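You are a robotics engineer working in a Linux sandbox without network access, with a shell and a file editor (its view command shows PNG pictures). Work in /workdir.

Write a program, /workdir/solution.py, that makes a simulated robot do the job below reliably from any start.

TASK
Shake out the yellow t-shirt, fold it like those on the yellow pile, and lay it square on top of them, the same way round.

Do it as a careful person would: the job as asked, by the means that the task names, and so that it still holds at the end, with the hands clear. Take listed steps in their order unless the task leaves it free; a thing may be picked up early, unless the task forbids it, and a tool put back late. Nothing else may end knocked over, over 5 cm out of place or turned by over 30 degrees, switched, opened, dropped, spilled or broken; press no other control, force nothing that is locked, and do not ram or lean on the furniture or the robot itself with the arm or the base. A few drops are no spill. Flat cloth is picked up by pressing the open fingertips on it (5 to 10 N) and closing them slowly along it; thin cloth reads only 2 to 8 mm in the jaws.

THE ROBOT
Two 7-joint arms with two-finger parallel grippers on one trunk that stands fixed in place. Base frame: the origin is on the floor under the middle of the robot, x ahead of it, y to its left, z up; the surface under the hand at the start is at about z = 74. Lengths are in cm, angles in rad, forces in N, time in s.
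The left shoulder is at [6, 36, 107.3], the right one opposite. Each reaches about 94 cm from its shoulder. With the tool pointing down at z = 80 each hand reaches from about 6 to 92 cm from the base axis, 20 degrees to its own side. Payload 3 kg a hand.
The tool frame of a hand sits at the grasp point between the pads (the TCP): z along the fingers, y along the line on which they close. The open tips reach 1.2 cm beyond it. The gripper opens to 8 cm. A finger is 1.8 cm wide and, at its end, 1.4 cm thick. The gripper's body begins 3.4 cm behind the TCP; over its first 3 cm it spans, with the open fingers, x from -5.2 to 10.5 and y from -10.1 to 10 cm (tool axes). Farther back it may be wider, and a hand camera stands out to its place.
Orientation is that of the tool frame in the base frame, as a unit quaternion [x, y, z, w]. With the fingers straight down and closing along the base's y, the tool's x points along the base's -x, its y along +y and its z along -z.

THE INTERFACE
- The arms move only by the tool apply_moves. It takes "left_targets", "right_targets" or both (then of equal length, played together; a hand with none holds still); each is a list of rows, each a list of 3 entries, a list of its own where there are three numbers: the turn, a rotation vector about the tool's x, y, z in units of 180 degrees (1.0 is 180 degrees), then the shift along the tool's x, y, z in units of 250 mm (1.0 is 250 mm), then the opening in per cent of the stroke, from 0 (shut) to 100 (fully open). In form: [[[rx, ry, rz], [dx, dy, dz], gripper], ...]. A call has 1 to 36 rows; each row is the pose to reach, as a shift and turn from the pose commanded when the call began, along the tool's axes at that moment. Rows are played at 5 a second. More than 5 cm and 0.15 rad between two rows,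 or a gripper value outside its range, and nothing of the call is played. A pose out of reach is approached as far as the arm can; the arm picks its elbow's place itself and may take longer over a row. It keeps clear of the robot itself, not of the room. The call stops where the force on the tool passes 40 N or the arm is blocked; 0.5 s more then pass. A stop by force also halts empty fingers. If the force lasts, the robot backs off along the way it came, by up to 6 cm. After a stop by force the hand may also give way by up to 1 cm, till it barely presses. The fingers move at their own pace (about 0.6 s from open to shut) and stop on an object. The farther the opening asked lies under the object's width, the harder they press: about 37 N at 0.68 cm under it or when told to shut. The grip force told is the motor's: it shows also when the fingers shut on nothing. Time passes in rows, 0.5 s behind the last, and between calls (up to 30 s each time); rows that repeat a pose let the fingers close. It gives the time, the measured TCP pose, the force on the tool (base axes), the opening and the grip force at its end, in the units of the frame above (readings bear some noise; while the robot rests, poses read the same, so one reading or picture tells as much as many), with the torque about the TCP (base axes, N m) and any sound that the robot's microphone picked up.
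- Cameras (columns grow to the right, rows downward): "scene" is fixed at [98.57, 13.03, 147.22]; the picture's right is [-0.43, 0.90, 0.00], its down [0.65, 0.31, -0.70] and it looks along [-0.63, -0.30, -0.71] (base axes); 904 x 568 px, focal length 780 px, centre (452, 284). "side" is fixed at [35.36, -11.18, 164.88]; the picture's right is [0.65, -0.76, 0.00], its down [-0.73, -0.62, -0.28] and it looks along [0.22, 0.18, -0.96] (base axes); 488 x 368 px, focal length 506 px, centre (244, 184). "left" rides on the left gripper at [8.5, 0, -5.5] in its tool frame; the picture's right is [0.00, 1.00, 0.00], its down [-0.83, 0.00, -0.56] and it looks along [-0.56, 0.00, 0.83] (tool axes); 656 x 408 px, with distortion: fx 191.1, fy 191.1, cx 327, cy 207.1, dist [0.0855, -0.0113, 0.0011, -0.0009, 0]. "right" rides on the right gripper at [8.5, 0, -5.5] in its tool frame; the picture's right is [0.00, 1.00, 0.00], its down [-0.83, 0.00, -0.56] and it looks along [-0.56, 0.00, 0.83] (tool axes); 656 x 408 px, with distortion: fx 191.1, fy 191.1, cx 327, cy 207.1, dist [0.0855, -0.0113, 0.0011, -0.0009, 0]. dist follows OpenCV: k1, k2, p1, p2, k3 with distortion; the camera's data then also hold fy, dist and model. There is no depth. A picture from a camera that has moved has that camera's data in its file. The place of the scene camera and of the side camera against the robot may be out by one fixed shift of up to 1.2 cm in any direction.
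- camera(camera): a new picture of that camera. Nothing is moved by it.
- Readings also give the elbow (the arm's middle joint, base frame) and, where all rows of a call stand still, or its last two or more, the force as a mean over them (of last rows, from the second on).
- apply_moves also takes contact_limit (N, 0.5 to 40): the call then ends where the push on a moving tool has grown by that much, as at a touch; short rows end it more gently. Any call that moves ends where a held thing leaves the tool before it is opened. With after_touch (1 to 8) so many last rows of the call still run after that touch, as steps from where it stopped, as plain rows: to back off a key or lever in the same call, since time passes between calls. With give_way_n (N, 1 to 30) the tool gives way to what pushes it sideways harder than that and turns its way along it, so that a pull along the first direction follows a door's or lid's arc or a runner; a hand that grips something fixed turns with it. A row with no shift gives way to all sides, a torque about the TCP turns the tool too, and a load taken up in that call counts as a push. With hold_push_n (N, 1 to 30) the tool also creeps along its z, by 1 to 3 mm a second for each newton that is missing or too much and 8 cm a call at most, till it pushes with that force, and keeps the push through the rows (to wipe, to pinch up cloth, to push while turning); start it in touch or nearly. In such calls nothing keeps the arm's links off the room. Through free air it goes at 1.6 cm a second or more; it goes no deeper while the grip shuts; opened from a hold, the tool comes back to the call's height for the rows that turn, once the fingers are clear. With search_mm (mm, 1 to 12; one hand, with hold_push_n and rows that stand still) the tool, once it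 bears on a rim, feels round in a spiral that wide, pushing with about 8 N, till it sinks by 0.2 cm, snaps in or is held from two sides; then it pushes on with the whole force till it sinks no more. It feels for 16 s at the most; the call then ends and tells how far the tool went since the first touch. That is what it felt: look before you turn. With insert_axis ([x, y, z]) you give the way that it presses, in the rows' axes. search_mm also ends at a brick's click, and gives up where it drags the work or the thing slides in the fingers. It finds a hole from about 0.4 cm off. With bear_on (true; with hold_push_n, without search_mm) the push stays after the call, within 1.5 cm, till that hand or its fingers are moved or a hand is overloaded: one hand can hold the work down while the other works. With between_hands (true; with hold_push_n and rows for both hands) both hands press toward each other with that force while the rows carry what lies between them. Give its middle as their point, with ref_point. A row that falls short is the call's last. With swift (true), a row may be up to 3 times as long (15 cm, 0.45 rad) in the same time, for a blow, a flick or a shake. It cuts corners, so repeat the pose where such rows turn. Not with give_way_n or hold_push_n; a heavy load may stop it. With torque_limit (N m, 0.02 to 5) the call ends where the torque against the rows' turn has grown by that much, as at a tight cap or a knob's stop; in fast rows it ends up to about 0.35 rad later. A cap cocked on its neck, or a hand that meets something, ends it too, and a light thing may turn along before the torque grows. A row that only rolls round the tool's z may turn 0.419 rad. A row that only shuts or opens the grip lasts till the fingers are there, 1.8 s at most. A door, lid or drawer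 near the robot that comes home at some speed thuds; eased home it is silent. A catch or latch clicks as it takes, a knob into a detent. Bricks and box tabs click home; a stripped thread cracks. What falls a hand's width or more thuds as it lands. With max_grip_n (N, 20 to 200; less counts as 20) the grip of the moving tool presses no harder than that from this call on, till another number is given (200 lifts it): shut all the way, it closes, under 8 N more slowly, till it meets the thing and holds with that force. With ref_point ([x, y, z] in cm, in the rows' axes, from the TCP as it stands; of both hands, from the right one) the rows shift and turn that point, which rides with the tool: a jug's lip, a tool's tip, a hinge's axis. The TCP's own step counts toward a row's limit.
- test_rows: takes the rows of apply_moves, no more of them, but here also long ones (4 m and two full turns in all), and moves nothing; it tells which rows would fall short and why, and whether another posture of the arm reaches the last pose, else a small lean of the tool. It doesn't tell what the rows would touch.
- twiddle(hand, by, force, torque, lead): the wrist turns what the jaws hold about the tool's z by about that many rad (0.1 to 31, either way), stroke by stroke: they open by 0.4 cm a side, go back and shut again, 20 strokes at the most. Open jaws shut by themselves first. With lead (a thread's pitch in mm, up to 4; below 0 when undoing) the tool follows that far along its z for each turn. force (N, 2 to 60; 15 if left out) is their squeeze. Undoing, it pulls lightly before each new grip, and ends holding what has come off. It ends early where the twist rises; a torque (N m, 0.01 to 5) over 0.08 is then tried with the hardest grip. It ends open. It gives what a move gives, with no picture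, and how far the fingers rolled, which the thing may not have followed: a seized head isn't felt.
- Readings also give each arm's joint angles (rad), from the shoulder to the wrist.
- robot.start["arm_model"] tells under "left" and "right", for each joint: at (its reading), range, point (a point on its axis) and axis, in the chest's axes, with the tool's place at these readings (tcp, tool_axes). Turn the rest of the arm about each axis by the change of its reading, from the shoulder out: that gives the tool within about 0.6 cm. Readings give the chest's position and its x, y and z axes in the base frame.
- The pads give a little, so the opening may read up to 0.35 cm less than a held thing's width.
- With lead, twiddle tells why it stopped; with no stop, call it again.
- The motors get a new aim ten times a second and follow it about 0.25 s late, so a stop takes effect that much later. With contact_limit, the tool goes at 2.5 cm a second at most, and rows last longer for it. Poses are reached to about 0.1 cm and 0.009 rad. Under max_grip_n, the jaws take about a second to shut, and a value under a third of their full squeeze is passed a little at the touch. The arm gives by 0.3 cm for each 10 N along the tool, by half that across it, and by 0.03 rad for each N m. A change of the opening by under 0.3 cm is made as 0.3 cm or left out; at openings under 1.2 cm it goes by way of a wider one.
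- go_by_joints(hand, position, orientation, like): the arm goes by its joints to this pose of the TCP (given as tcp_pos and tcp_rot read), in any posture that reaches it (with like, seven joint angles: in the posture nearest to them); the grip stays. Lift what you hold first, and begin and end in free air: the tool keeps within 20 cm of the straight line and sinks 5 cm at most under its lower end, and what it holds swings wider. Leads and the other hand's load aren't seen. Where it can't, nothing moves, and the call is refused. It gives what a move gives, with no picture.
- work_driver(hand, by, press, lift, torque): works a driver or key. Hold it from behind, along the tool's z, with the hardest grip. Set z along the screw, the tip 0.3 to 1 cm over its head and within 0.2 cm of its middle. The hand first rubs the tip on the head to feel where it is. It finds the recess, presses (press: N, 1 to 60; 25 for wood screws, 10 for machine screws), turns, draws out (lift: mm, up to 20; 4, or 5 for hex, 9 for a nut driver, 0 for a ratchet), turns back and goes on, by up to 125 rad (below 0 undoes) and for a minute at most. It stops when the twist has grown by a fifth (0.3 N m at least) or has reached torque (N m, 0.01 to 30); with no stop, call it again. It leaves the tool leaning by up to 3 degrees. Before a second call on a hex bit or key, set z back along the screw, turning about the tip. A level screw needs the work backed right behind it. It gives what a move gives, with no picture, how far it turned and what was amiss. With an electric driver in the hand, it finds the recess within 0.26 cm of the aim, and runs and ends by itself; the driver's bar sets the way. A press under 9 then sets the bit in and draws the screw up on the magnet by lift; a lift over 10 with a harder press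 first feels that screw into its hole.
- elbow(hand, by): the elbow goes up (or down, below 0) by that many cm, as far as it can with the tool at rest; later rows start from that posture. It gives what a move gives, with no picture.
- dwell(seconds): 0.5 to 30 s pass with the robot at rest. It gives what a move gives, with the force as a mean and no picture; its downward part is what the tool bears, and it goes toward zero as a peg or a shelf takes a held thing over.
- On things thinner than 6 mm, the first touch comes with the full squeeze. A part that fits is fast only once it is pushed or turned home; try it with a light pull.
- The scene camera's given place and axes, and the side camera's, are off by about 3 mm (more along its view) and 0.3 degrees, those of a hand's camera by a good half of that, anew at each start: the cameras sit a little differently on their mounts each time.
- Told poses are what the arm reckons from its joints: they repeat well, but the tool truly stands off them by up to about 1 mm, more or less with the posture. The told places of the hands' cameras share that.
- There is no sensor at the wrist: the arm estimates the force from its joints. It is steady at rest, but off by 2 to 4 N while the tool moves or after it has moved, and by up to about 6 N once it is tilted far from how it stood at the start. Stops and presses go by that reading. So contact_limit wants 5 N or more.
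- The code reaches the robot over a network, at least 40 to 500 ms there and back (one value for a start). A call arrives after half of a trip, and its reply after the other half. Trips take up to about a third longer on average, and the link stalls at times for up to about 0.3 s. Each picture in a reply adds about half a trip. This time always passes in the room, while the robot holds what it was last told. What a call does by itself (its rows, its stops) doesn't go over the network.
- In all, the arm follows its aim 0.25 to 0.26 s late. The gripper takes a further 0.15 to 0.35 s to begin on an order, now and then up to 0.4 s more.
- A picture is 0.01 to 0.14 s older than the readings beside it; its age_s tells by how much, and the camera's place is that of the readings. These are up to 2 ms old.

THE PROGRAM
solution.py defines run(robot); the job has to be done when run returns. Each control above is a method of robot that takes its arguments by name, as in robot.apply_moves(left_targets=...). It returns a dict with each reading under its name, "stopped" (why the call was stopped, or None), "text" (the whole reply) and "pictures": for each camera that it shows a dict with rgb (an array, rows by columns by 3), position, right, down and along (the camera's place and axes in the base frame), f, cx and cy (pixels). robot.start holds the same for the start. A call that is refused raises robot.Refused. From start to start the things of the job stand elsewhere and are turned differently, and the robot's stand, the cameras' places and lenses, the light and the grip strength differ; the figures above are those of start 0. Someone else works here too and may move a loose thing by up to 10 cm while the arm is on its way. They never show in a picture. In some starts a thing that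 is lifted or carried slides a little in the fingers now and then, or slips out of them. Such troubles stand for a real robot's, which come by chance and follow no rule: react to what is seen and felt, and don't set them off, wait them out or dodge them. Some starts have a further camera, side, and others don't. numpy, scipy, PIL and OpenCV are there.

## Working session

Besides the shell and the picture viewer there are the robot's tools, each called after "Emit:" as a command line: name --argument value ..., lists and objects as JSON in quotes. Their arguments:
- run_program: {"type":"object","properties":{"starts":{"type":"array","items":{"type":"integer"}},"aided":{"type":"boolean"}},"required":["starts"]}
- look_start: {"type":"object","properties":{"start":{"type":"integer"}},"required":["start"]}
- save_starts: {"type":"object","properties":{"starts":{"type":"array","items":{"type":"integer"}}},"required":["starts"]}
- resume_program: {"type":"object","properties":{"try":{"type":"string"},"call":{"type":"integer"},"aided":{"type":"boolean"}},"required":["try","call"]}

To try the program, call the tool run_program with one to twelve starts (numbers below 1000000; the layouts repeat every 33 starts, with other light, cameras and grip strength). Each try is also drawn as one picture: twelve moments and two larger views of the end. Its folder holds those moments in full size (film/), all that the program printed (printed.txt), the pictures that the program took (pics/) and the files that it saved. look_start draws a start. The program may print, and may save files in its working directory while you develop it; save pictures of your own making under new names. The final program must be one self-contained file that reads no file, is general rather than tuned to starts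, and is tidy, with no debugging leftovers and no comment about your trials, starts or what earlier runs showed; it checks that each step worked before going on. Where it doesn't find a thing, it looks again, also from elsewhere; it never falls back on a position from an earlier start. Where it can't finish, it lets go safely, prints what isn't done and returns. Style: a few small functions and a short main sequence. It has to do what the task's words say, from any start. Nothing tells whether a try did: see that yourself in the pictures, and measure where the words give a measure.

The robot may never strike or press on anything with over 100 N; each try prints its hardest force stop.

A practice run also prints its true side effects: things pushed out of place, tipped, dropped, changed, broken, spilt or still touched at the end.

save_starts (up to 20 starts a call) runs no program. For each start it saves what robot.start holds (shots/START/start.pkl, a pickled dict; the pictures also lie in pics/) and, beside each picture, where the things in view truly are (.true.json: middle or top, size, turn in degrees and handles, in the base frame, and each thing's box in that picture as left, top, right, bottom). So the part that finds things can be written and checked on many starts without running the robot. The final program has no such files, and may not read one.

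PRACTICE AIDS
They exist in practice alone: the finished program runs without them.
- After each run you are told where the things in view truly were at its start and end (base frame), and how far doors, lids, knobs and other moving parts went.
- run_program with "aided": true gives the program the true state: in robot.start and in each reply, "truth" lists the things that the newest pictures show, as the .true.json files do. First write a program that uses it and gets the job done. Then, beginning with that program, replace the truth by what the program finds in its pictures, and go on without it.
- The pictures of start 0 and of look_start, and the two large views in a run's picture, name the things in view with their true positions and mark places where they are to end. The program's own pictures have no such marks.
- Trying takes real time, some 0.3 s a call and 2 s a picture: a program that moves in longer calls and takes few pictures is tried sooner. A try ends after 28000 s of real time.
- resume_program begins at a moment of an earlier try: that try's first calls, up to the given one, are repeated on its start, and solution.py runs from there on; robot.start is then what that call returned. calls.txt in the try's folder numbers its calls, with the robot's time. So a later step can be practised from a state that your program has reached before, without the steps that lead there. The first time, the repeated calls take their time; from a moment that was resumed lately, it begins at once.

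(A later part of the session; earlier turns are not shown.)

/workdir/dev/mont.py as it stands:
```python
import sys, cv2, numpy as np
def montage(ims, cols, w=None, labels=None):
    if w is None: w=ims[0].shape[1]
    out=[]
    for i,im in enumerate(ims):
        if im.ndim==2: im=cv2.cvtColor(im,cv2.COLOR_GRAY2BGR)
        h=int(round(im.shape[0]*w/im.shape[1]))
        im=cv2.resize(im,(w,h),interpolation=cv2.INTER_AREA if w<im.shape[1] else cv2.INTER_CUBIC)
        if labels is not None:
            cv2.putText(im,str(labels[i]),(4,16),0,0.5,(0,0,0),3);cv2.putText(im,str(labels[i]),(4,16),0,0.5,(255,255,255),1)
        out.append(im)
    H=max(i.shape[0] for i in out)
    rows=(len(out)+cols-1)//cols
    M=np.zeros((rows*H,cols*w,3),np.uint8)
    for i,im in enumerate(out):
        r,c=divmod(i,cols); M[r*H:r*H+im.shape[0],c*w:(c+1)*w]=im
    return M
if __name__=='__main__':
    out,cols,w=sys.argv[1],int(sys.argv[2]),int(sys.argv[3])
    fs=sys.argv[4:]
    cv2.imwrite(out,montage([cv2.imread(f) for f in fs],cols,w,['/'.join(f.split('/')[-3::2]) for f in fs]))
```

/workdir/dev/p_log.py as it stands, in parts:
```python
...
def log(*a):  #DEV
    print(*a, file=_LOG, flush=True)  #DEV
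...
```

View /workdir/viz/st.png

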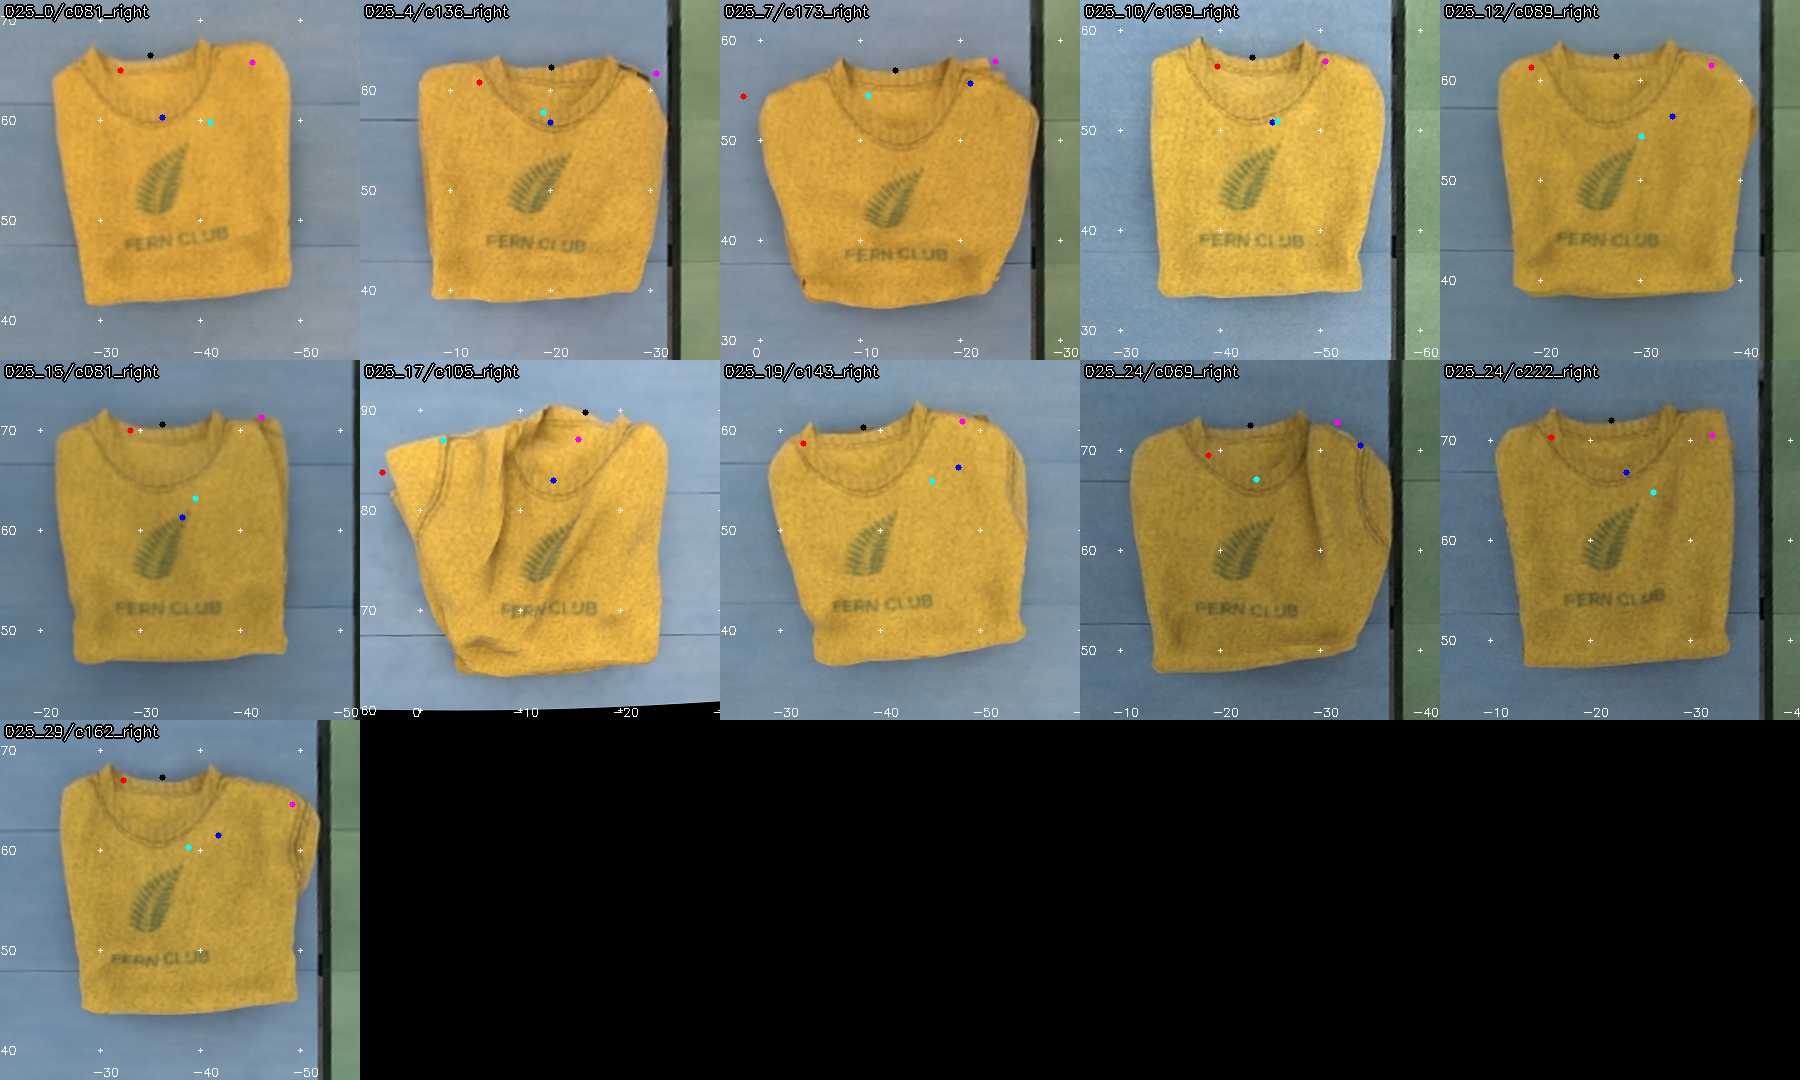

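```bash
cd /workdir; for n in 007 008 009 010 011 012 013 014 016 017 018 019; do d=$(ls -d runs/${n}_*); echo "== $d $(ls $d | tr '\n' ' ' | cut -c1-300)"; grep -E "^[a-zA-Z]" $d/log.txt $d/printed.txt 2>/dev/null | cut -d: -f2- | cut -c1-160 | head -8; done; ls -lt viz | head -70; for f in dev/f1.py dev/f2.py dev/f3.py dev/f4.py dev/f5.py; do echo "#### $f"; cat $f; done
```

```text
== runs/007_start0 c004_left.json c004_left.png c005_right.json c005_right.png calls.txt film film.png log.txt pics printed.txt solution.py 
fit [56.0, 22.0] -134.8 {'collar': (1.0, 1.0), 'shoulder': (1.0, 0.3), 'sleeve': (1.0, 0.3), 'cuff': (1.0, 0.0), 'armpit': (0.8, 0.0), 'side': (0.8, 0.0), 'hem'
SETBACK the left hand holds nothing
SETBACK the left hand holds nothing
== runs/008_start0 c004_left.json c004_left.png c005_right.json c005_right.png c014_left.json c014_left.png c015_right.json c015_right.png calls.txt film film.png log.txt pics printed.txt solution.py 
fit [56.0, 22.0] -134.8 {'collar': (1.0, 1.0), 'shoulder': (1.0, 0.5), 'sleeve': (1.0, 0.3), 'cuff': (1.0, 0.0), 'armpit': (0.8, 0.0), 'side': (0.8, 0.0), 'hem'
fit [29.9, 2.8] 8.1 {'collar': (0.0, 0.0), 'shoulder': (0.0, 0.0), 'sleeve': (0.0, 0.0), 'cuff': (0.6, 0.0), 'armpit': (0.8, 0.3), 'side': (1.0, 0.1), 'hem': (1
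r_force: 36.8
right_joint angles: [2.859, -0.915, -1.607, 0.977, -0.988, 1.892, -0.873]
right_elbow: [32.51, -35.1, 126.29]
right hand out of reach, approached as far as the arm can: row 2 (row 2: joint 1 at its end (1 is at the shoulder); short by 0.7 cm and 0.0 rad)
left joints allow a turn about the tool's z of: [2.618, -3.316]
right joints allow a turn about the tool's z of: [2.967, -2.793]
== runs/009_start0 c008_scene.json c008_scene.png c009_side.json c009_side.png c011_side.json c011_side.png c015_left.json c015_left.png c016_right.json c016_right.png calls.txt film film.png log.txt pics printed.txt solution.py 
fit [89.9, 3.7] -176.3 {'collar': (0.0, 0.0), 'shoulder': (0.0, 0.0), 'sleeve': (0.0, 0.0), 'cuff': (0.0, 0.0), 'armpit': (0.0, 0.0), 'side': (0.6, 0.2), 'hem':
== runs/010_start0 c008_scene.json c008_scene.png c010_side.json c010_side.png c014_left.json c014_left.png c015_right.json c015_right.png calls.txt film film.png log.txt pics printed.txt solution.py 
fit [44.0, 26.2] -83.9 {'collar': (1.0, 1.0), 'shoulder': (1.0, 0.2), 'sleeve': (0.8, 0.0), 'cuff': (0.9, 0.0), 'armpit': (0.7, 0.0), 'side': (1.0, 0.0), 'hem':
== runs/011_start0 c007_left.json c007_left.png c008_right.json c008_right.png calls.txt film film.png log.txt pics printed.txt solution.py 
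== runs/012_start0 calls.txt film film.png log.txt pics printed.txt solution.py 
SETBACK the left hand holds nothing
SETBACK the left hand holds nothing
== runs/013_start0 c006_scene.json c006_scene.png c008_scene.json c008_scene.png c010_scene.json c010_scene.png c013_left.json c013_left.png c014_right.json c014_right.png c015_scene.json c015_scene.png calls.txt film film.png log.txt pics printed.txt solution.py 
== runs/014_start0 c009_side.json c009_side.png c011_side.json c011_side.png c014_left.json c014_left.png c015_right.json c015_right.png c016_scene.json c016_scene.png calls.txt film film.png log.txt pics printed.txt solution.py 
== runs/016_start3 c001_left.json c001_left.png calls.txt film film.png log.txt pics printed.txt solution.py 
strip [ 54.62500125 -23.00000025] 1.5707963705062866 23.75000021855692 47.499999868865785 {'left': array([ 63.1250011 , -19.59999987]), 'right': array([ 46.1250
SETBACK the arms would come too close (-0.9)
SETBACK the arms would come too close (-0.9)
== runs/017_start3 c001_left.json c001_left.png c007_scene.json c007_scene.png c009_scene.json c009_scene.png c011_scene.json c011_scene.png c014_right.json c014_right.png c015_scene.json c015_scene.png calls.txt film film.png log.txt pics printed.txt solution.py 
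strip [ 54.62500122 -23.00000025] 1.5707963705062866 23.750000174845525 47.499999868865785 {'left': array([63.92500019,  0.7500001 ]), 'right': array([45.325000
== runs/018_start0 c001_left.json c001_left.png c008_left.json c008_left.png c009_right.json c009_right.png c016_left.json c016_left.png c017_right.json c017_right.png c022_scene.json c022_scene.png c024_scene.json c024_scene.png c026_scene.json c026_scene.png c029_right.json c029_right.png c030_scene.json c030_scene.
fit [43.9, 26.2] -83.8 {'collar': (1.0, 1.0), 'shoulder': (1.0, 0.2), 'sleeve': (0.8, 0.0), 'cuff': (0.9, 0.0), 'armpit': (0.8, 0.0), 'side': (1.0, 0.0), 'hem':
strip [ 51.4539516  -19.91887386] 1.7512444257736206 19.20499115239972 47.02787834697418 {'left': array([ 58.20469522, -16.24770774]), 'right': array([ 43.30466
packet [44.43911053 27.87588564] -1.5313432216644287 18.63022887929553 23.498146860311476 {'left': array([51.77155774, 24.66259791]), 'right': array([37.4550756
cp_rot: [0.711, -0.673, -0.16, -0.124]
right_contact_force: [-0.3, -0.9, 2.0]
right_moment: [0.03, 0.09, 0.11]
right_opening: 0.4
right_finger_force: 36.9
== runs/019_start3 c001_left.json c001_left.png c006_scene.json c006_scene.png c008_scene.json c008_scene.png c012_right.json c012_right.png c013_scene.json c013_scene.png calls.txt film film.png log.txt pics printed.txt solution.py 
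total 14468
-rw-r--r-- 1 agent agent 1780925 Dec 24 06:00 st.png
-rw-r--r-- 1 agent agent  988500 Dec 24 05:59 ff.png
-rw-r--r-- 1 agent agent  740312 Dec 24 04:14 a.png
-rw-r--r-- 1 agent agent 2064906 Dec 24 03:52 b.png
-rw-r--r-- 1 agent agent 1218678 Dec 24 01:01 c.png
-rw-r--r-- 1 agent agent 4298674 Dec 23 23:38 s1.png
-rw-r--r-- 1 agent agent 3709058 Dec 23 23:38 s0.png
#### dev/f1.py
def run(robot):
    arms = Arms(robot)
    site = make_site(*[t for t in robot.start["truth"] if t["name"].startswith("folded")][0]["centre"][:2])
    try:
        spot, axis = tip_toward(places(see(arms, site, TABLE + 0.5)), unit([-0.6, 1]), 2.5)
        for i in range(3):
            pinch(arms, plan_pinch(arms, {"left": spot}, across(axis)))
            spot, axis, length = trail(arms, site)
            if length > 49 and i > 0:
                break
            let_go(arms, ["left"])
            arms.move({"right": [park(site, "right")]}, speed=50)
        pinch(arms, plan_pinch(arms, {"right": spot}, across(axis)))
        mask, frame, parts = diagonal(arms, site, length)
        pass1(arms, site, mask, frame)
        mask = see(arms, site); frame, parts = fit_shirt(mask); show_fit(frame, parts)
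        fold_sides(arms, site, mask, frame)
        see(arms, site)
    except Setback as e:
        log("SETBACK", e); print("SETBACK", e)
#### dev/f2.py
def run(robot):
    arms = Arms(robot)
    site = make_site(61, -48.3)
    try:
        mask = cloth_in(site, arms.picture("left"), TABLE + 0.8) & cloth_in(site, robot.start["pictures"]["right"], TABLE + 0.8)
        fold_in_half(arms, site, mask)
        see(arms, site)
        arms.picture("scene")
    except Setback as e:
        log("SETBACK", e); print("SETBACK", e)
#### dev/f3.py

class Pair2:
    """Both hands as they hold an edge of the cloth between them."""

    def __init__(self, arms, width=None):
        line = (arms.pose["left"] - arms.pose["right"])[:2]
        self.width = np.linalg.norm(line) if width is None else width
        self.angle, self.middle = angle_of(line), arms.pose["right"][:2] + line / 2
        self.yaw = {h: arms.pose[h][YAW] - self.angle for h in HANDS}
        self.spread = 0.3 if self.width < 25 else 0.0

    def at(self, xy, height, angle=np.pi / 2, skew=0.0, drag=0.0, spread=None):
        half, line = np.sqrt(self.width ** 2 - skew ** 2) / 2, heading(angle)
        spread = self.spread if spread is None else spread
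        return {h: to(xy + SIDE[h] * half * line, TABLE + height + SIDE[h] * skew / 2, self.yaw[h] + angle,
                      drag * across(line) - SIDE[h] * spread * line) for h in HANDS}


def edge_along(mask, start, direction):
    line = start + np.outer(np.arange(0, 30, 0.1), direction)
    return line[np.argmax(sample(edge_distance(mask), line) > 0)]


def side_by_side(hand, xy, jaws, tilt):
    line = across(jaws) * np.sign(across(jaws)[0])
    yaw = angle_of(line) - (np.pi if hand == "left" else 0)
    lean = -SIDE[hand] * tilt * line
    return np.r_[np.r_[xy, TABLE] - TIP * finger_axis(lean), yaw, lean, 0]


def lift_middle(arms, mask, goal, floor, peel):
    frame, width, length = box_of(mask, np.array([0, -1.0]))
    middle = frame.at((0, length / 2))
    spots = {h: edge_along(mask, middle, -SIDE[h] * frame.sideways) + 2.5 * SIDE[h] * frame.sideways for h in HANDS}
    poses = {h: side_by_side(h, spots[h], frame.down, 0.3) for h in HANDS}
    log("strip", frame.neck, frame.angle, width, length, spots, poses, clearance(poses))
    arms.move({h: [poses[h] + [0, 14 * SIDE[h], 14, 0, 0, 0, 55]] for h in HANDS}, speed=50)
    pinch(arms, poses)
    pair = Pair2(arms)
    top = pair.middle - peel * frame.down
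    arms.move(ways(pair.at(pair.middle - 0.3 * peel * frame.down, 12, pair.angle), pair.at(top, 28, pair.angle), pair.at(top, 32, pair.angle)))
    arms.picture("scene")
    far = goal + [14, 0]
    arms.move(ways(*[pair.at(top + (far - top) * s, floor + 29, pair.angle + (np.pi / 2 - pair.angle) * s) for s in np.linspace(0, 1, 7)[1:]]))
    arms.picture("scene")
    arms.move(ways(*[pair.at(far, floor + 27)] * 3, pair.at(far, floor + 24), pair.at(goal - [11.5, 0], floor + 2.5)), speed=15)
    arms.picture("scene")
    let_go(arms, HANDS, width=35)


def run(robot):
    arms = Arms(robot)
    site = make_site(61, -48.3)
    try:
        mask = cloth_in(site, arms.picture("left"), TABLE + 0.8) & cloth_in(site, robot.start["pictures"]["right"], TABLE + 0.8)
        lift_middle(arms, mask, np.array([56, -18.0]), 0, PEEL)
        arms.move({"left": [park(site, "left")], "right": [watch_pose((52, -18), TABLE + 34)]}, speed=50)
        arms.picture("right")
        arms.picture("scene")
    except Setback as e:
        log("SETBACK", e); print("SETBACK", e)
PEEL = 20
#### dev/f4.py


def run(robot):
    arms = Arms(robot)
    site = make_site(56, -43.3)
    try:
        mask = cloth_in(site, arms.picture("left")) & cloth_in(site, robot.start["pictures"]["right"])
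        frame, parts = fit_shirt(mask); show_fit(frame, parts)
        fold_flap(arms, mask, frame, 11.8)
        half_fold(arms, see(arms, site, TABLE + 0.8))
        transfer(arms, see(arms, site, TABLE + 1.2), site.pile)
        arms.move({"left": [park(site, "left")], "right": [watch_pose(site.pile - [4, 0], TABLE + 38)]}, speed=50)
        arms.picture("right")
        arms.picture("scene")
    except Setback as e:
        log("SETBACK", e); print("SETBACK", e)
#### dev/f5.py


def run(robot):
    arms = Arms(robot)
    site = make_site(61, -48.3)
    try:
        mask = cloth_in(site, arms.picture("left"), TABLE + 0.8) & cloth_in(site, robot.start["pictures"]["right"], TABLE + 0.8)
        frame, width, length = box_of(mask, np.array([0, -1.0]))
        middle = frame.at((0, length / 2))
        spots = {h: middle - SIDE[h] * 6.3 * frame.sideways for h in HANDS}
        poses = {}
        for h, yaw, tilt in (("left", -np.pi, 0.36), ("right", 0, 0.36)):
            lean = np.array([-SIDE[h] * tilt, 0])
            poses[h] = np.r_[np.r_[spots[h], TABLE] - TIP * finger_axis(lean), yaw, lean, 0]
        log(poses, clearance(poses))
        pinch(arms, poses, 75, push=10)
        pair = Pair2(arms)
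        top = pair.middle - 14 * frame.down
        arms.move(ways(pair.at(pair.middle - 5 * frame.down, 12, pair.angle), pair.at(top, 25, pair.angle), pair.at(top, 27, pair.angle)))
        arms.picture("scene")
        goal, floor = np.array([56, -18.0]), 0
        far = goal + [13, 0]
        arms.move(ways(*[pair.at(top + (far - top) * s, floor + 27, pair.angle + (np.pi / 2 - pair.angle) * s) for s in np.linspace(0, 1, 7)[1:]]))
        arms.picture("scene")
        arms.move(ways(*[pair.at(far, floor + 25)] * 2, pair.at(far, floor + 22), pair.at(goal - [10, 0], floor + 2.5)), speed=15)
        let_go(arms, HANDS, width=50)
        arms.move({"left": [park(site, "left")], "right": [watch_pose((52, -18), TABLE + 34)]}, speed=50)
        arms.picture("right")
        arms.picture("scene")
    except Setback as e:
        log("SETBACK", e); print("SETBACK", e)
```

```bash
cd /workdir; cut -c1-260 runs/018_start0/log.txt | grep -v '^[a-z_ ]*:' | head -60; python3 dev/mont.py viz/a.png 3 640 runs/018_start0/c009_right.png runs/018_start0/c017_right.png runs/018_start0/c022_scene.png runs/018_start0/c024_scene.png runs/018_start0/c026_scene.png runs/018_start0/c030_scene.png; NOT=1 BOX=26,30,0.12 python3 dev/tv.py viz/b.png 3 runs/018_start0/c009_right.png runs/018_start0/c017_right.png runs/018_start0/c029_right.png
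```

```text
[1] look left own [[64.9, -18.7, 74.2], [47.6, -20.2, 74.9], [51.4, 12.1, 74.7], [70.7, 18.2, 75.2]] neck [45.4, 26.3, 74.2] open 0.69 top 77.0{}
fit [43.9, 26.2] -83.8 {'collar': (1.0, 1.0), 'shoulder': (1.0, 0.2), 'sleeve': (0.8, 0.0), 'cuff': (0.9, 0.0), 'armpit': (0.8, 0.0), 'side': (1.0, 0.0), 'hem': (1.0, 0.4)}
[2] t=108.4 w=6 n=4 g10 swift l:[68.6, 14.5, 84.5] y-0.43 L0.00,0.00 F[1.1, -0.6, 2.9] o2.77 q[0.6, -0.3, 0.3, -0.3] r:[64.5, -17.0, 84.5] y0.11 L0.00,0.00 F[0.4, -0.5, 3.2] o2.75 q[0.2, 0.2, -0.1, 0.3] 
[3] t=110.2 w=10 n=3 g10 l:[68.6, 14.6, 76.0] y-0.43 L0.00,0.00 F[1.2, 0.4, 2.2] o2.77 q[0.6, -0.3, 0.4, -0.3] r:[64.6, -17.0, 76.1] y0.11 L0.00,0.00 F[2.9, -0.6, 1.5] o2.75 q[0.2, 0.1, -0.1, 0.3] 
[4] t=113.6 w=32 n=11 g10 hold_push_n l:[68.8, 14.6, 75.5] y-0.43 L0.01,-0.00 F[-1.9, 1.0, 7.9] o0.31 q[0.6, -0.3, 0.4, -0.3] r:[64.6, -17.0, 75.4] y0.10 L0.01,0.00 F[-0.4, -0.5, 7.4] o0.13 q[0.2, 0.1, -0.2, 0.3] 
[5] t=117.2 w=60 n=13 g10 l:[45.4, 12.0, 76.4] y-0.43 L0.01,-0.00 F[1.0, 0.0, 3.4] o0.31 q[0.9, -0.2, 0.4, -0.2] r:[55.7, -18.1, 76.3] y0.10 L0.01,0.00 F[0.0, -0.5, 1.9] o0.13 q[0.2, 0.1, -0.2, 0.4] 
[6] t=123.8 w=111 n=3 g13 l:[45.3, 12.0, 84.3] y-0.43 L0.01,-0.00 F[1.1, -1.4, 1.2] o2.81 q[1.0, -0.4, 0.2, -0.0] r:[55.7, -18.1, 84.3] y0.10 L0.01,0.00 F[2.1, -1.0, 0.8] o2.83 q[0.2, 0.2, -0.1, 0.3] 
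[7] t=125.8 w=114 n=4 g12 swift l:[55.0, 24.6, 115.8] y0.00 L-0.20,0.00 F[-0.3, 0.4, 2.5] o7.99 q[0.8, -0.6, 0.0, 0.2] r:[55.0, -11.3, 115.7] y0.00 L-0.20,0.00 F[2.0, -0.3, 0.1] o7.96 q[0.2, 0.2, 0.1, 0.4] 
[8] look left own [[59.0, -18.4, 74.6], [47.7, -20.2, 74.8], [51.3, 11.7, 74.6], [48.8, 14.1, 76.4]] neck [45.9, 26.1, 74.2] open 0.45 top 77.7{}
[9] look right own [[59.0, -18.4, 74.6], [47.7, -20.2, 74.8], [51.3, 11.7, 74.6], [48.8, 14.1, 76.4]] neck [45.9, 26.1, 74.2] open 0.45 top 77.7{}
strip [ 51.4539516  -19.91887386] 1.7512444257736206 19.20499115239972 47.02787834697418 {'left': array([ 58.20469522, -16.24770774]), 'right': array([ 43.30466832, -18.15275326])} 6.959059040545089
[10] t=130.7 w=120 n=8 g4 swift l:[58.6, -16.2, 83.8] y-2.96 L-0.30,-0.05 F[1.3, -1.5, 1.7] o3.2 q[0.8, -0.0, 0.3, -2.3] r:[42.9, -18.4, 83.9] y0.18 L0.30,0.05 F[2.2, -0.7, 0.6] o3.17 q[0.2, 0.0, -1.3, 1.4] 
[11] t=132.5 w=126 n=3 g7 l:[58.6, -16.2, 75.7] y-2.96 L-0.30,-0.05 F[1.1, -1.4, 2.0] o3.2 q[0.7, -0.0, 0.3, -2.4] r:[42.9, -18.3, 75.9] y0.18 L0.30,0.05 F[1.6, -1.1, 4.8] o3.17 q[-0.0, 0.3, -2.1, 2.1] 
[12] t=137.1 w=157 n=11 g7 hold_push_n l:[58.5, -16.3, 75.6] y-2.96 L-0.30,-0.05 F[2.0, -1.2, 7.6] o0.22 q[0.8, -0.0, 0.3, -2.4] r:[42.9, -18.3, 75.8] y0.19 L0.29,0.06 F[1.4, -0.7, 6.2] o0.36 q[-0.1, 0.3, -2.1, 2.1] 
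[13] t=142.1 w=194 n=19 g4 l:[50.7, 24.7, 76.6] y-2.96 L-0.31,-0.05 F[-1.2, -2.5, 3.7] o0.23 q[0.4, -0.2, 0.3, -3.0] r:[36.2, 22.7, 76.8] y0.19 L0.31,0.06 F[0.6, -1.5, 1.0] o0.34 q[0.7, 0.5, -1.1, 1.7] 
[14] t=144.5 w=213 n=3 g4 l:[50.7, 24.7, 84.6] y-2.96 L-0.33,-0.07 F[-1.0, -0.4, 0.5] o3.22 q[0.4, -0.2, 0.3, -3.0] r:[36.1, 22.7, 84.8] y0.19 L0.35,0.09 F[2.5, -0.8, 2.1] o3.15 q[0.6, 0.5, -1.0, 1.7] 
[15] t=147.1 w=220 n=8 g4 swift l:[55.1, 24.9, 115.6] y0.00 L-0.20,0.00 F[-0.7, -1.3, 1.2] o7.99 q[0.5, -0.3, 0.0, 0.2] r:[55.2, -11.4, 115.8] y0.00 L-0.20,0.00 F[1.3, 0.4, 1.7] o7.96 q[-0.3, 0.8, 0.0, 0.5] 
[16] look left own [[50.2, 23.4, 76.2], [41.3, 27.4, 76.6], [50.8, 12.0, 74.6], [48.6, 14.9, 76.0]] neck [46.5, 26.4, 74.2] open 0.24 top 78.9{}
[17] look right own [[50.2, 23.4, 76.2], [41.3, 27.4, 76.6], [50.8, 12.0, 74.6], [48.6, 14.9, 76.0]] neck [46.5, 26.4, 74.2] open 0.24 top 78.9{}
packet [44.43911053 27.87588564] -1.5313432216644287 18.63022887929553 23.498146860311476 {'left': array([51.77155774, 24.66259791]), 'right': array([37.4550756 , 24.79802014])} 2.7924372024270596
[18] t=152.2 w=227 n=8 g4 swift l:[52.2, 24.7, 83.7] y-3.10 L-0.36,-0.03 F[0.0, -1.2, 2.8] o4.0 q[0.4, -0.2, 0.2, -3.1] r:[37.4, 24.8, 84.0] y0.04 L0.41,0.05 F[2.2, -0.8, 1.2] o4.05 q[0.7, 0.5, -1.1, 1.8] 
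[19] t=153.8 w=233 n=3 g5 l:[52.2, 24.6, 76.1] y-3.10 L-0.36,-0.03 F[-0.9, 0.7, 4.2] o4.0 q[0.4, -0.2, 0.3, -3.1] r:[37.3, 24.8, 76.2] y0.04 L0.41,0.05 F[2.6, -0.7, 3.2] o4.05 q[0.8, 0.4, -1.2, 1.9] 
[20] t=163.2 w=301 n=11 g6 hold_push_n l:[52.2, 24.5, 76.1] y-3.11 L-0.36,-0.03 F[-0.4, -0.9, 7.8] o0.34 q[0.4, -0.2, 0.3, -3.1] r:[37.6, 24.9, 76.0] y0.03 L0.41,0.05 F[1.7, -0.6, 8.1] o0.74 q[0.8, 0.4, -1.2, 1.9] 
[21] t=167.0 w=328 n=9 g4 l:[52.8, 8.6, 105.7] y-3.11 L-0.39,-0.07 F[-0.1, -0.6, 0.7] o0.32 q[0.5, -0.1, 0.2, -2.7] r:[38.2, 8.9, 105.6] y0.03 L0.46,0.11 F[2.2, -1.0, 1.2] o0.41 q[0.4, 0.6, -0.5, 1.3] 
[22] look scene own [[50.2, 8.7, 106.7], [39.0, 11.5, 104.9], [50.7, 13.1, 76.2], [48.7, 16.0, 76.2]] neck [46.4, 27.4, 74.2] open 0.21 top 106.7{}
[23] t=172.8 w=368 n=16 g6 l:[44.0, -35.9, 105.6] y-1.51 L0.04,-0.36 F[-1.2, 0.3, 1.5] o0.32 q[1.2, -0.1, 0.3, -0.6] r:[43.8, -50.5, 105.9] y1.63 L-0.06,0.41 F[1.9, -0.8, -0.1] o0.4 q[0.8, -1.2, -0.3, -1.7] 
[24] look scene own [[44.1, -38.7, 106.5], [41.3, -50.1, 104.0], [47.5, -32.9, 77.3], [43.9, -31.1, 76.7]] neck [37.2, -23.3, 74.2] open 0.24 top 106.6{}
[25] t=178.7 w=415 n=15 g11 l:[62.1, -35.8, 83.0] y-1.51 L0.46,-0.80 F[1.7, 1.0, -0.1] o0.32 q[0.9, 0.1, 0.4, -1.0] MISS 2.6 r:[64.3, -50.7, 81.4] y1.63 L-0.06,0.41 F[-0.3, -0.9, 2.0] o0.4 q[1.9, -2.2, -0.5, -1.7] 
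left joints allow a turn about the tool's z of: [3.142, -3.142]
right joints allow a turn about the tool's z of: [4.189, -2.269]
[26] look scene own [[61.8, -38.0, 84.9], [62.3, -50.7, 80.2], [47.3, -32.4, 77.7], [43.7, -31.1, 76.8]] neck [36.6, -24.1, 74.2] open 0.37 top 84.9{}
[27] t=181.3 w=438 n=3 g12 l:[62.1, -35.8, 90.8] y-1.51 L0.51,-0.85 F[1.7, 0.4, -0.9] o2.83 q[0.9, 0.1, 0.5, -1.1] r:[64.3, -50.6, 89.3] y1.63 L-0.06,0.41 F[1.9, -0.5, 0.1] o2.79 q[1.9, -2.0, -0.5, -1.7] 
[28] t=185.5 w=447 n=10 g20 swift l:[41.9, 54.6, 112.2] y0.00 L0.00,0.00 F[0.7, 0.3, 1.6] o2.83 q[-0.3, -0.2, -0.1, -0.4] r:[52.0, -43.3, 111.8] y0.00 L-0.20,0.00 F[1.6, 0.2, 0.4] o7.99 q[1.7, -2.0, 0.3, -0.5] 
[29] look right own [[66.5, -38.9, 80.6], [61.6, -50.8, 80.6], [47.3, -32.4, 77.7], [43.7, -31.1, 76.8]] neck [36.6, -24.1, 74.2] open 0.39 top 83.9{}
[30] look scene own [[66.5, -38.9, 80.6], [61.6, -50.8, 80.6], [47.3, -32.4, 77.7], [43.7, -31.1, 76.8]] neck [36.6, -24.1, 74.2] open 0.39 top 83.9{}
```

View /workdir/viz/a.png

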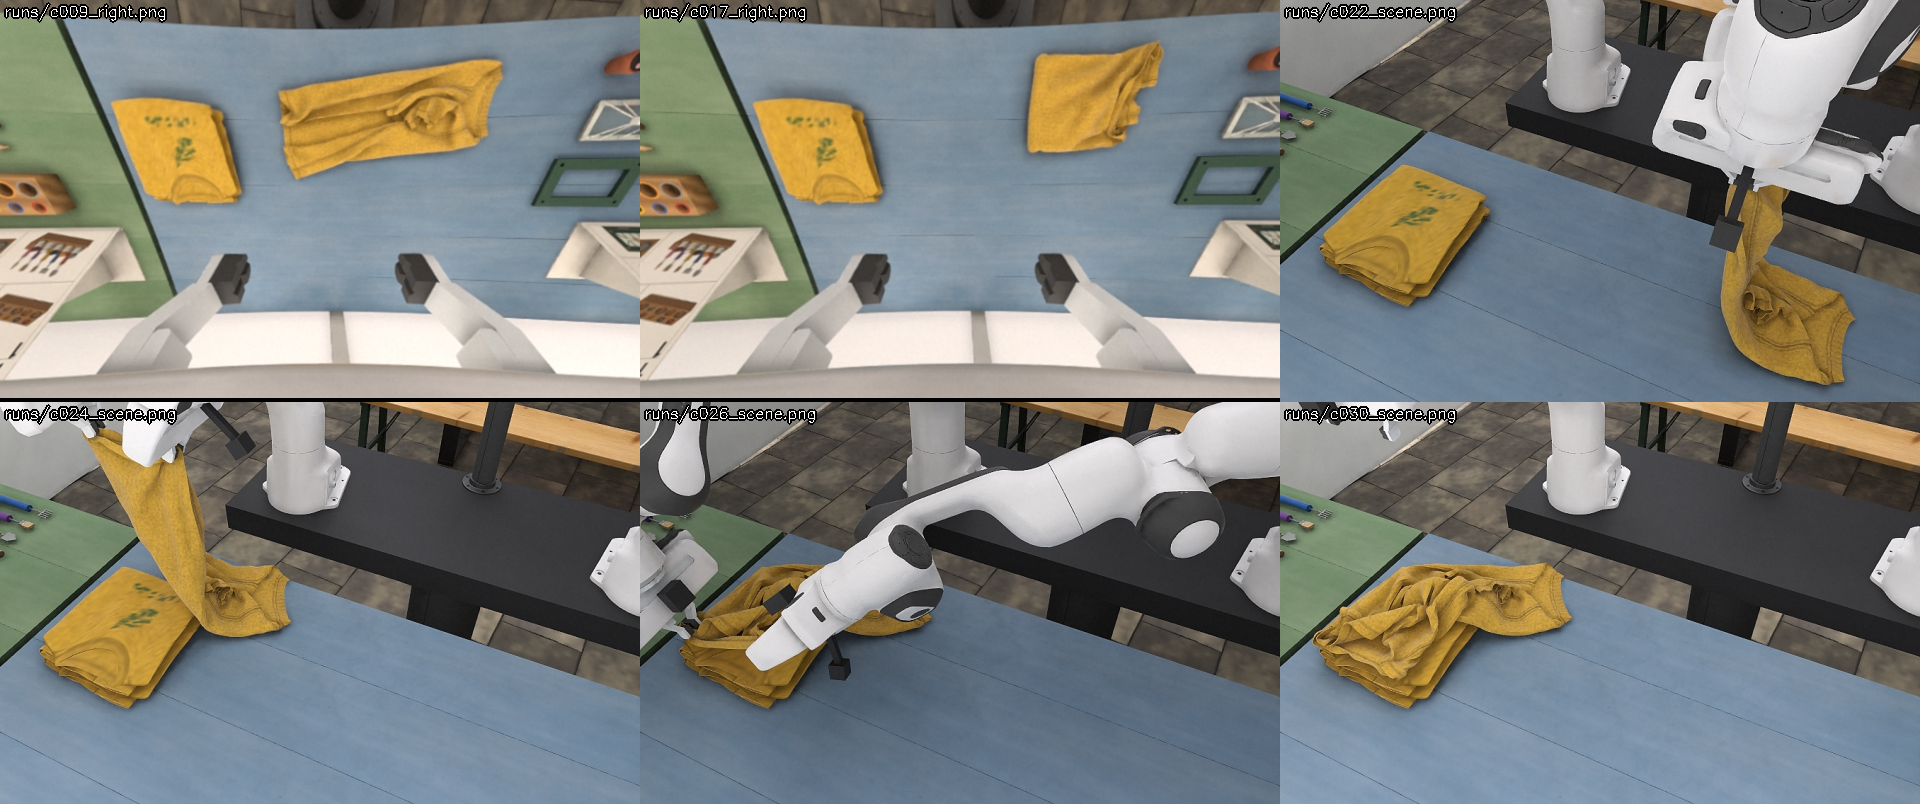

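View /workdir/viz/b.png

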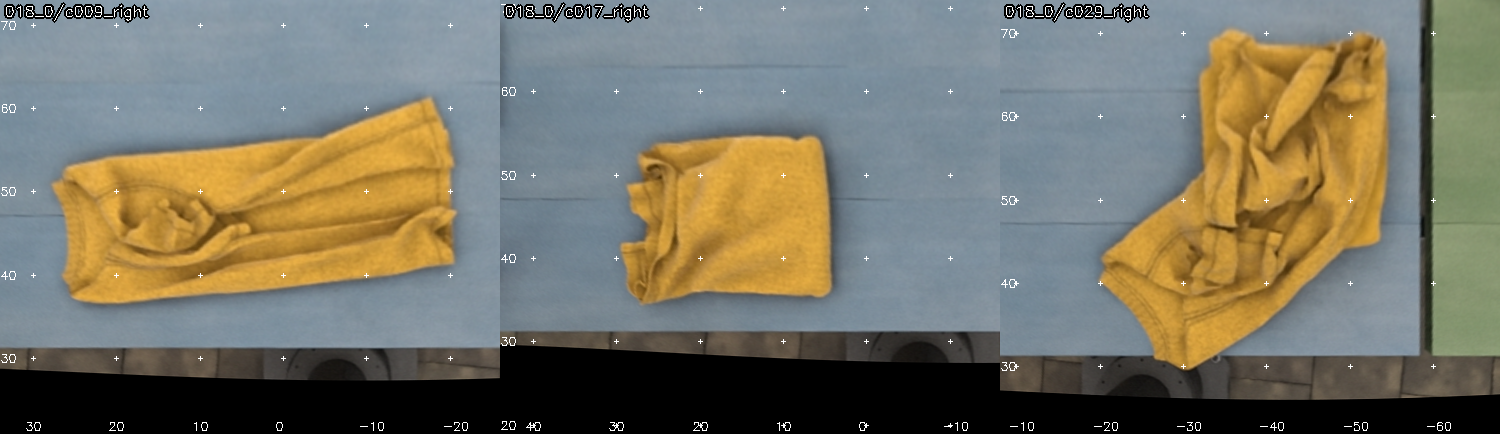

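```bash
cd /workdir; cat > /tmp/op.py <<'E'
import sys,glob,re
for d in sorted(glob.glob(f'/workdir/runs/{sys.argv[1]}_*'),key=lambda d:int(d.split('start')[-1])):
    L=open(d+'/log.txt').read().split('\n'); tag=''
    out=[]
    for i,l in enumerate(L):
        if re.match('line|strip|tail|fit',l): tag=l.split()[0]
        if 'hold_push_n' in l and ' l:' in l and ' r:' in l:
            def ops(s): return '/'.join(re.search(h+r':.*? o([\d.]+)',s)[1] for h in 'lr') if ' l:' in s and ' r:' in s else '-'
            nxt=[m for m in L[i+1:i+8] if m.startswith('[') and 'look' not in m][:4]
            if tag=='strip':
                f='/'.join(re.search(h+r':.*? F\[.*?, .*?, (.*?)\]',l)[1] for h in 'lr'); z='/'.join(re.search(h+r':\[.*?, .*?, (.*?)\]',l)[1] for h in 'lr')
                out.append(f"\n   MID {ops(l)}{'!' if 'STOP' in l else ''} F {f} z {z} -> "+' '.join(ops(m) for m in nxt))
            else: out.append(f"{ops(l)}>{ops(nxt[1])}")
        if l.startswith('stack'): out.append(l[:32]+'\n   ')
    print(d[-7:],*out)
E
python3 /tmp/op.py 025; python3 /tmp/op.py 020; grep -n -B3 -A8 "^run-up" runs/025_start15/log.txt | cut -c1-260; sed -n '/^def lift_middle/,/^def check/p' dev/p_job_020.py
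```

```text
_start0 0.36/0.36>0.36/0.34 
   MID 0.7/0.4 F 10.5/12.0 z 75.8/75.8 -> 0.68/0.4 0.65/0.4 0.65/0.4 3.94/4.0 stack [-1.7, -1.7] [1.2, 1.2] 47
   
_start3 0.35/0.35>0.35/0.35
_start4 0.36/0.32>0.36/0.32 
   MID 0.52/0.44 F 10.8/11.0 z 75.9/76.0 -> 0.52/0.44 0.48/0.4 0.48/0.48 3.96/4.04 stack [-1.1, -1.3] [3.6, 0.4] 43
   
_start7 0.82/0.3>0.36/0.3 
   MID 0.43/0.36 F 12.2/9.5 z 76.0/76.1 -> 0.4/0.36 0.4/0.36 0.36/0.4 3.96/3.99 stack [-3.3, -1.1] [3.9, 0.9] 39
   
start10 0.36/0.38>0.34/0.41 0.34/0.36>0.31/0.36 0.94/0.91>0.34/0.34 
   MID 1.13/1.25! F 3.5/4.4 z 76.0/76.0 -> 0.5/0.65 0.5/0.62 0.48/0.6 0.48/0.62 stack [-0.2, -2.0] [2.5, 1.0] 51
   
start12 0.36/0.32>0.36/0.32 0.32/0.34>0.32/0.34 0.34/0.36>0.34/0.36 
   MID 0.64/0.49 F 10.1/10.9 z 75.9/76.0 -> 0.63/0.5 0.62/0.49 0.62/0.49 4.0/3.99 stack [-2.3, -1.6] [2.9, 1.1] 46
   
start15 0.75/0.35>0.38/0.35 
   MID 0.7/0.51 F 10.9/9.6 z 75.8/75.9 -> 0.67/0.51 0.62/0.51 0.64/0.51 4.03/4.02 stack [-1.2, -1.1] [1.4, 1.4] 48
   
start17 0.32/0.36>0.32/0.36 0.36/0.32>0.32/0.32 0.36/0.32>0.36/0.32 
   MID 0.24/0.36 F 11.5/10.4 z 76.0/76.3 -> 0.24/0.36 0.24/0.32 0.24/0.32 4.04/4.0 stack [-3.5, -3.8] [3.7, -0.0] 3
   
start19 0.88/0.38>0.38/0.38 
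   MID 0.85/0.75 F 11.4/10.2 z 75.9/75.9 -> 0.75/0.72 0.75/0.68 0.75/0.7 4.05/4.0 stack [-3.0, -1.2] [2.0, 1.3] 42
   
start24 0.31/0.31>0.31/0.31 
   MID 0.51/0.35 F 10.1/11.6 z 75.9/76.0 -> 0.51/0.35 0.51/0.35 0.51/0.35 3.98/3.98 stack [-1.8, -1.5] [3.8, 1.1] 50
    0.31/0.31>0.31/0.31 0.31/0.31>0.31/0.31 
   MID 0.47/0.62 F 12.4/10.7 z 75.9/76.0 -> 0.47/0.62 0.43/0.51 0.43/0.51 4.02/4.02 stack [-2.3, -1.6] [0.7, 1.3] 47
   
start25 0.35/0.35>0.35/0.35
start29 0.33/0.33>0.33/0.33 0.33/0.31>0.33/0.33 0.33/0.37>0.33/0.37 
   MID 0.66/0.48 F 10.6/10.8 z 75.9/75.9 -> 0.64/0.48 0.48/0.48 0.46/0.51 3.96/3.98 stack [-2.2, -1.7] [3.7, 0.7] 46
   
_start0 0.29/0.34>0.29/0.34 
   MID 0.65/0.65 F 10.5/11.6 z 75.9/75.9 -> 0.65/0.63 0.59/0.61 0.58/0.61 3.98/4.01 stack [0.1, 0.5] [1.3, 1.0] 354 
   
_start1 0.42/0.38>0.42/0.38 
   MID 0.61/0.61 F 10.1/9.7 z 75.9/76.0 -> 0.53/0.61 0.48/0.51 0.48/0.53 3.98/4.0 stack [-1.5, -2.1] [1.3, 0.5] 42
   
_start4
_start5 0.33/0.38>0.33/0.38 0.3/0.35>0.3/0.35 0.35/0.33>0.35/0.33 
   MID 0.55/0.5 F 9.3/9.5 z 76.0/76.0 -> 0.55/0.5 0.5/0.45 0.53/0.47 4.03/3.95 stack [-1.8, -2.6] [1.3, 0.2] 43
   
_start6 0.5/0.34>0.5/0.34 0.28/0.37>0.28/0.37 0.31/0.4>0.31/0.37 
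   MID 0.65/0.62 F 12.2/11.4 z 75.9/75.9 -> 0.62/0.62 0.53/0.5 0.53/0.5 4.03/4.0 stack [-1.1, -1.9] [1.8, 0.3] 44
   
_start7 0.46/0.33>0.46/0.33 0.26/0.33>0.26/0.33
start10
start12 0.34/0.36>0.34/0.36 0.28/0.34>0.28/0.34 0.35/0.35>0.34/0.35
start13 0.83/0.83>0.32/0.37 0.84/0.35>0.35/0.35 0.45/0.34>0.44/0.34 
   MID 0.71/0.74 F 11.2/11.1 z 76.0/76.0 -> 0.67/0.66 0.64/0.52 0.72/0.58 3.96/4.03 stack [-1.6, -3.4] [0.4, -0.1] 4
   
start14 0.42/0.35>0.42/0.35 0.7/0.38>0.32/0.35 0.56/0.38>0.35/0.38
start15 0.42/0.38>0.42/0.38 
   MID 0.66/0.43 F 10.8/10.7 z 75.8/75.9 -> 0.64/0.43 0.62/0.38 0.67/0.38 4.05/3.98 stack [-1.3, 0.5] [1.0, 0.7] 495
   
start24
86-[73] t=154.9 w=1430 n=3 g4 l:[59.9, 8.4, 75.9] y-3.14 L-0.40,-0.04 F[-0.1, 0.0, 5.5] o5.98 q[0.4, 0.1, 0.2, -2.8] r:[47.4, 8.4, 76.0] y0.00 L0.40,0.07 F[2.5, 0.5, 8.9] o5.98 q[0.5, 0.3, -1.4, 2.0] 
87-[74] t=164.4 w=1564 n=11 g4 hold_push_n l:[59.9, 8.4, 75.8] y-3.14 L-0.39,-0.04 F[-0.2, 1.5, 10.9] o0.7 q[0.4, 0.1, 0.2, -2.8] r:[47.4, 8.4, 75.9] y0.01 L0.40,0.08 F[1.2, -0.1, 9.6] o0.51 q[0.5, 0.3, -1.4, 2.0] 
88-[75] t=167.5 w=1612 n=8 g4 l:[59.8, -5.5, 101.4] y-3.14 L-0.38,-0.06 F[0.2, -0.6, 0.3] o0.67 q[0.5, 0.1, 0.2, -2.6] r:[47.4, -5.5, 101.6] y0.01 L0.40,0.07 F[1.3, -1.1, 0.5] o0.51 q[0.2, 0.4, -0.3, 0.9] 
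89:run-up -4.0
90-[76] t=172.9 w=1693 n=22 g5 l:[74.4, -26.1, 104.9] y-1.49 L0.58,-0.77 F[-0.3, 0.0, -1.4] o0.62 q[0.7, 0.0, 0.5, -1.1] r:[75.1, -38.6, 105.2] y1.65 L-0.03,0.36 F[0.9, -1.3, 0.6] o0.51 q[0.0, -0.2, 0.5, -1.9] 
91-[77] t=177.5 w=1773 n=19 g8 l:[49.1, -27.8, 80.9] y-1.49 L0.03,-0.36 F[2.1, 0.3, 3.0] o0.64 q[1.0, -0.1, 0.5, -0.9] r:[49.9, -40.4, 81.1] y1.65 L-0.03,0.36 F[1.6, 0.3, 0.7] o0.51 q[0.0, -0.2, 0.7, -2.5] 
92-[78] t=179.3 w=1803 n=3 g8 l:[49.1, -27.7, 88.7] y-1.49 L0.03,-0.36 F[-0.1, 1.8, 1.6] o4.03 q[1.0, -0.1, 0.4, -0.8] r:[49.9, -40.3, 89.0] y1.65 L-0.03,0.36 F[1.7, 0.2, 0.8] o4.02 q[0.0, -0.2, 0.5, -2.3] 
93-[79] t=181.8 w=1806 n=9 g16 swift l:[42.0, 52.1, 111.5] y0.00 L0.00,0.00 F[-1.3, 0.1, -0.5] o4.03 q[0.3, -0.6, -0.3, -0.1] 
94-[80] t=184.4 w=1808 n=5 g53 swift r:[61.5, -33.4, 109.7] y0.00 L-0.20,0.00 F[0.1, 0.1, 0.5] o8.0 q[0.2, -0.1, 0.0, 0.0] 
95-[81] look right own [[69.9, -29.0, 78.8], [71.3, -42.1, 79.6], [61.3, -34.2, 79.4], [63.1, -35.5, 80.8]] neck [70.6, -32.2, 78.3] open 0.29 top 81.9{} PILE[([60.3, -33.4], -85.0), ([61.6, -33.4], -87.0)]
96-stack [-1.2, -1.1] [1.4, 1.4] 488 [0.2, 0.4]
97-[82] look scene own [[69.9, -29.0, 78.8], [71.3, -42.1, 79.6], [61.3, -34.2, 79.4], [63.1, -35.5, 80.8]] neck [70.6, -32.2, 78.3] open 0.29 top 81.9{} PILE[([60.3, -33.4], -85.0), ([61.6, -33.4], -87.0)]
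def lift_middle(arms, frame, width, length):
    """Takes the strip across its middle and lifts it, so that it hangs folded in half."""
    tilt, poses = 0.36, {}
    line = -frame.sideways
    for hand in HANDS:
        spot, lean = frame.at((0, length / 2 + 0.8)) + SIDE[hand] * (width / 2 - 4.3) * line, -SIDE[hand] * tilt * line
        poses[hand] = np.r_[np.r_[spot, TABLE] - TIP * finger_axis(lean), angle_of(line) - np.pi * (hand == "left"), lean, 0]
    pinch(arms, poses, width=75, push=10)
    pair = Pair(arms, tilt=tilt)
    pair.go(*[pair.at(pair.middle - back * frame.down, up, angle=pair.angle) for back, up in ((5, 12), (14, 25), (14, 28))])
    return Pair(arms, pair.width, tilt)


def lay_on_pile(pair, frame, length, height):
    """Carries the hanging shirt over the pile and lays it down from the collar's end."""
    angle = pair.angle + wrap(frame.angle - np.pi / 2 - pair.angle)
    station = lambda down, up: pair.at(frame.at((0, down)), height + up, angle=angle)
    reached = lambda goals: all(overreach(h, p) < 0.3 for h, p in eased({h: np.nan_to_num(p) for h, p in goals.items()}, pair.arms.pose).items())
    first = next((down for down in np.arange(-2, 15.0) if reached(station(down, 23))), 15)
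    log("run-up", first)  #DEV
    shares = np.linspace(0, 1, 7)[1:]
    pair.go(*[pair.at(pair.middle + s * (frame.at((0, first)) - pair.middle), height + 28, angle=pair.angle + s * (angle - pair.angle)) for s in shares])
    pair.arms.picture("scene")  #DEV
    pair.go(station(first, 25), station(first, 25), station(first, 23), station(length - 1.8, 3), speed=15)
    let_go(pair.arms, HANDS, width=50)


def check_stack(arms, site, frame, width, length, height):
```

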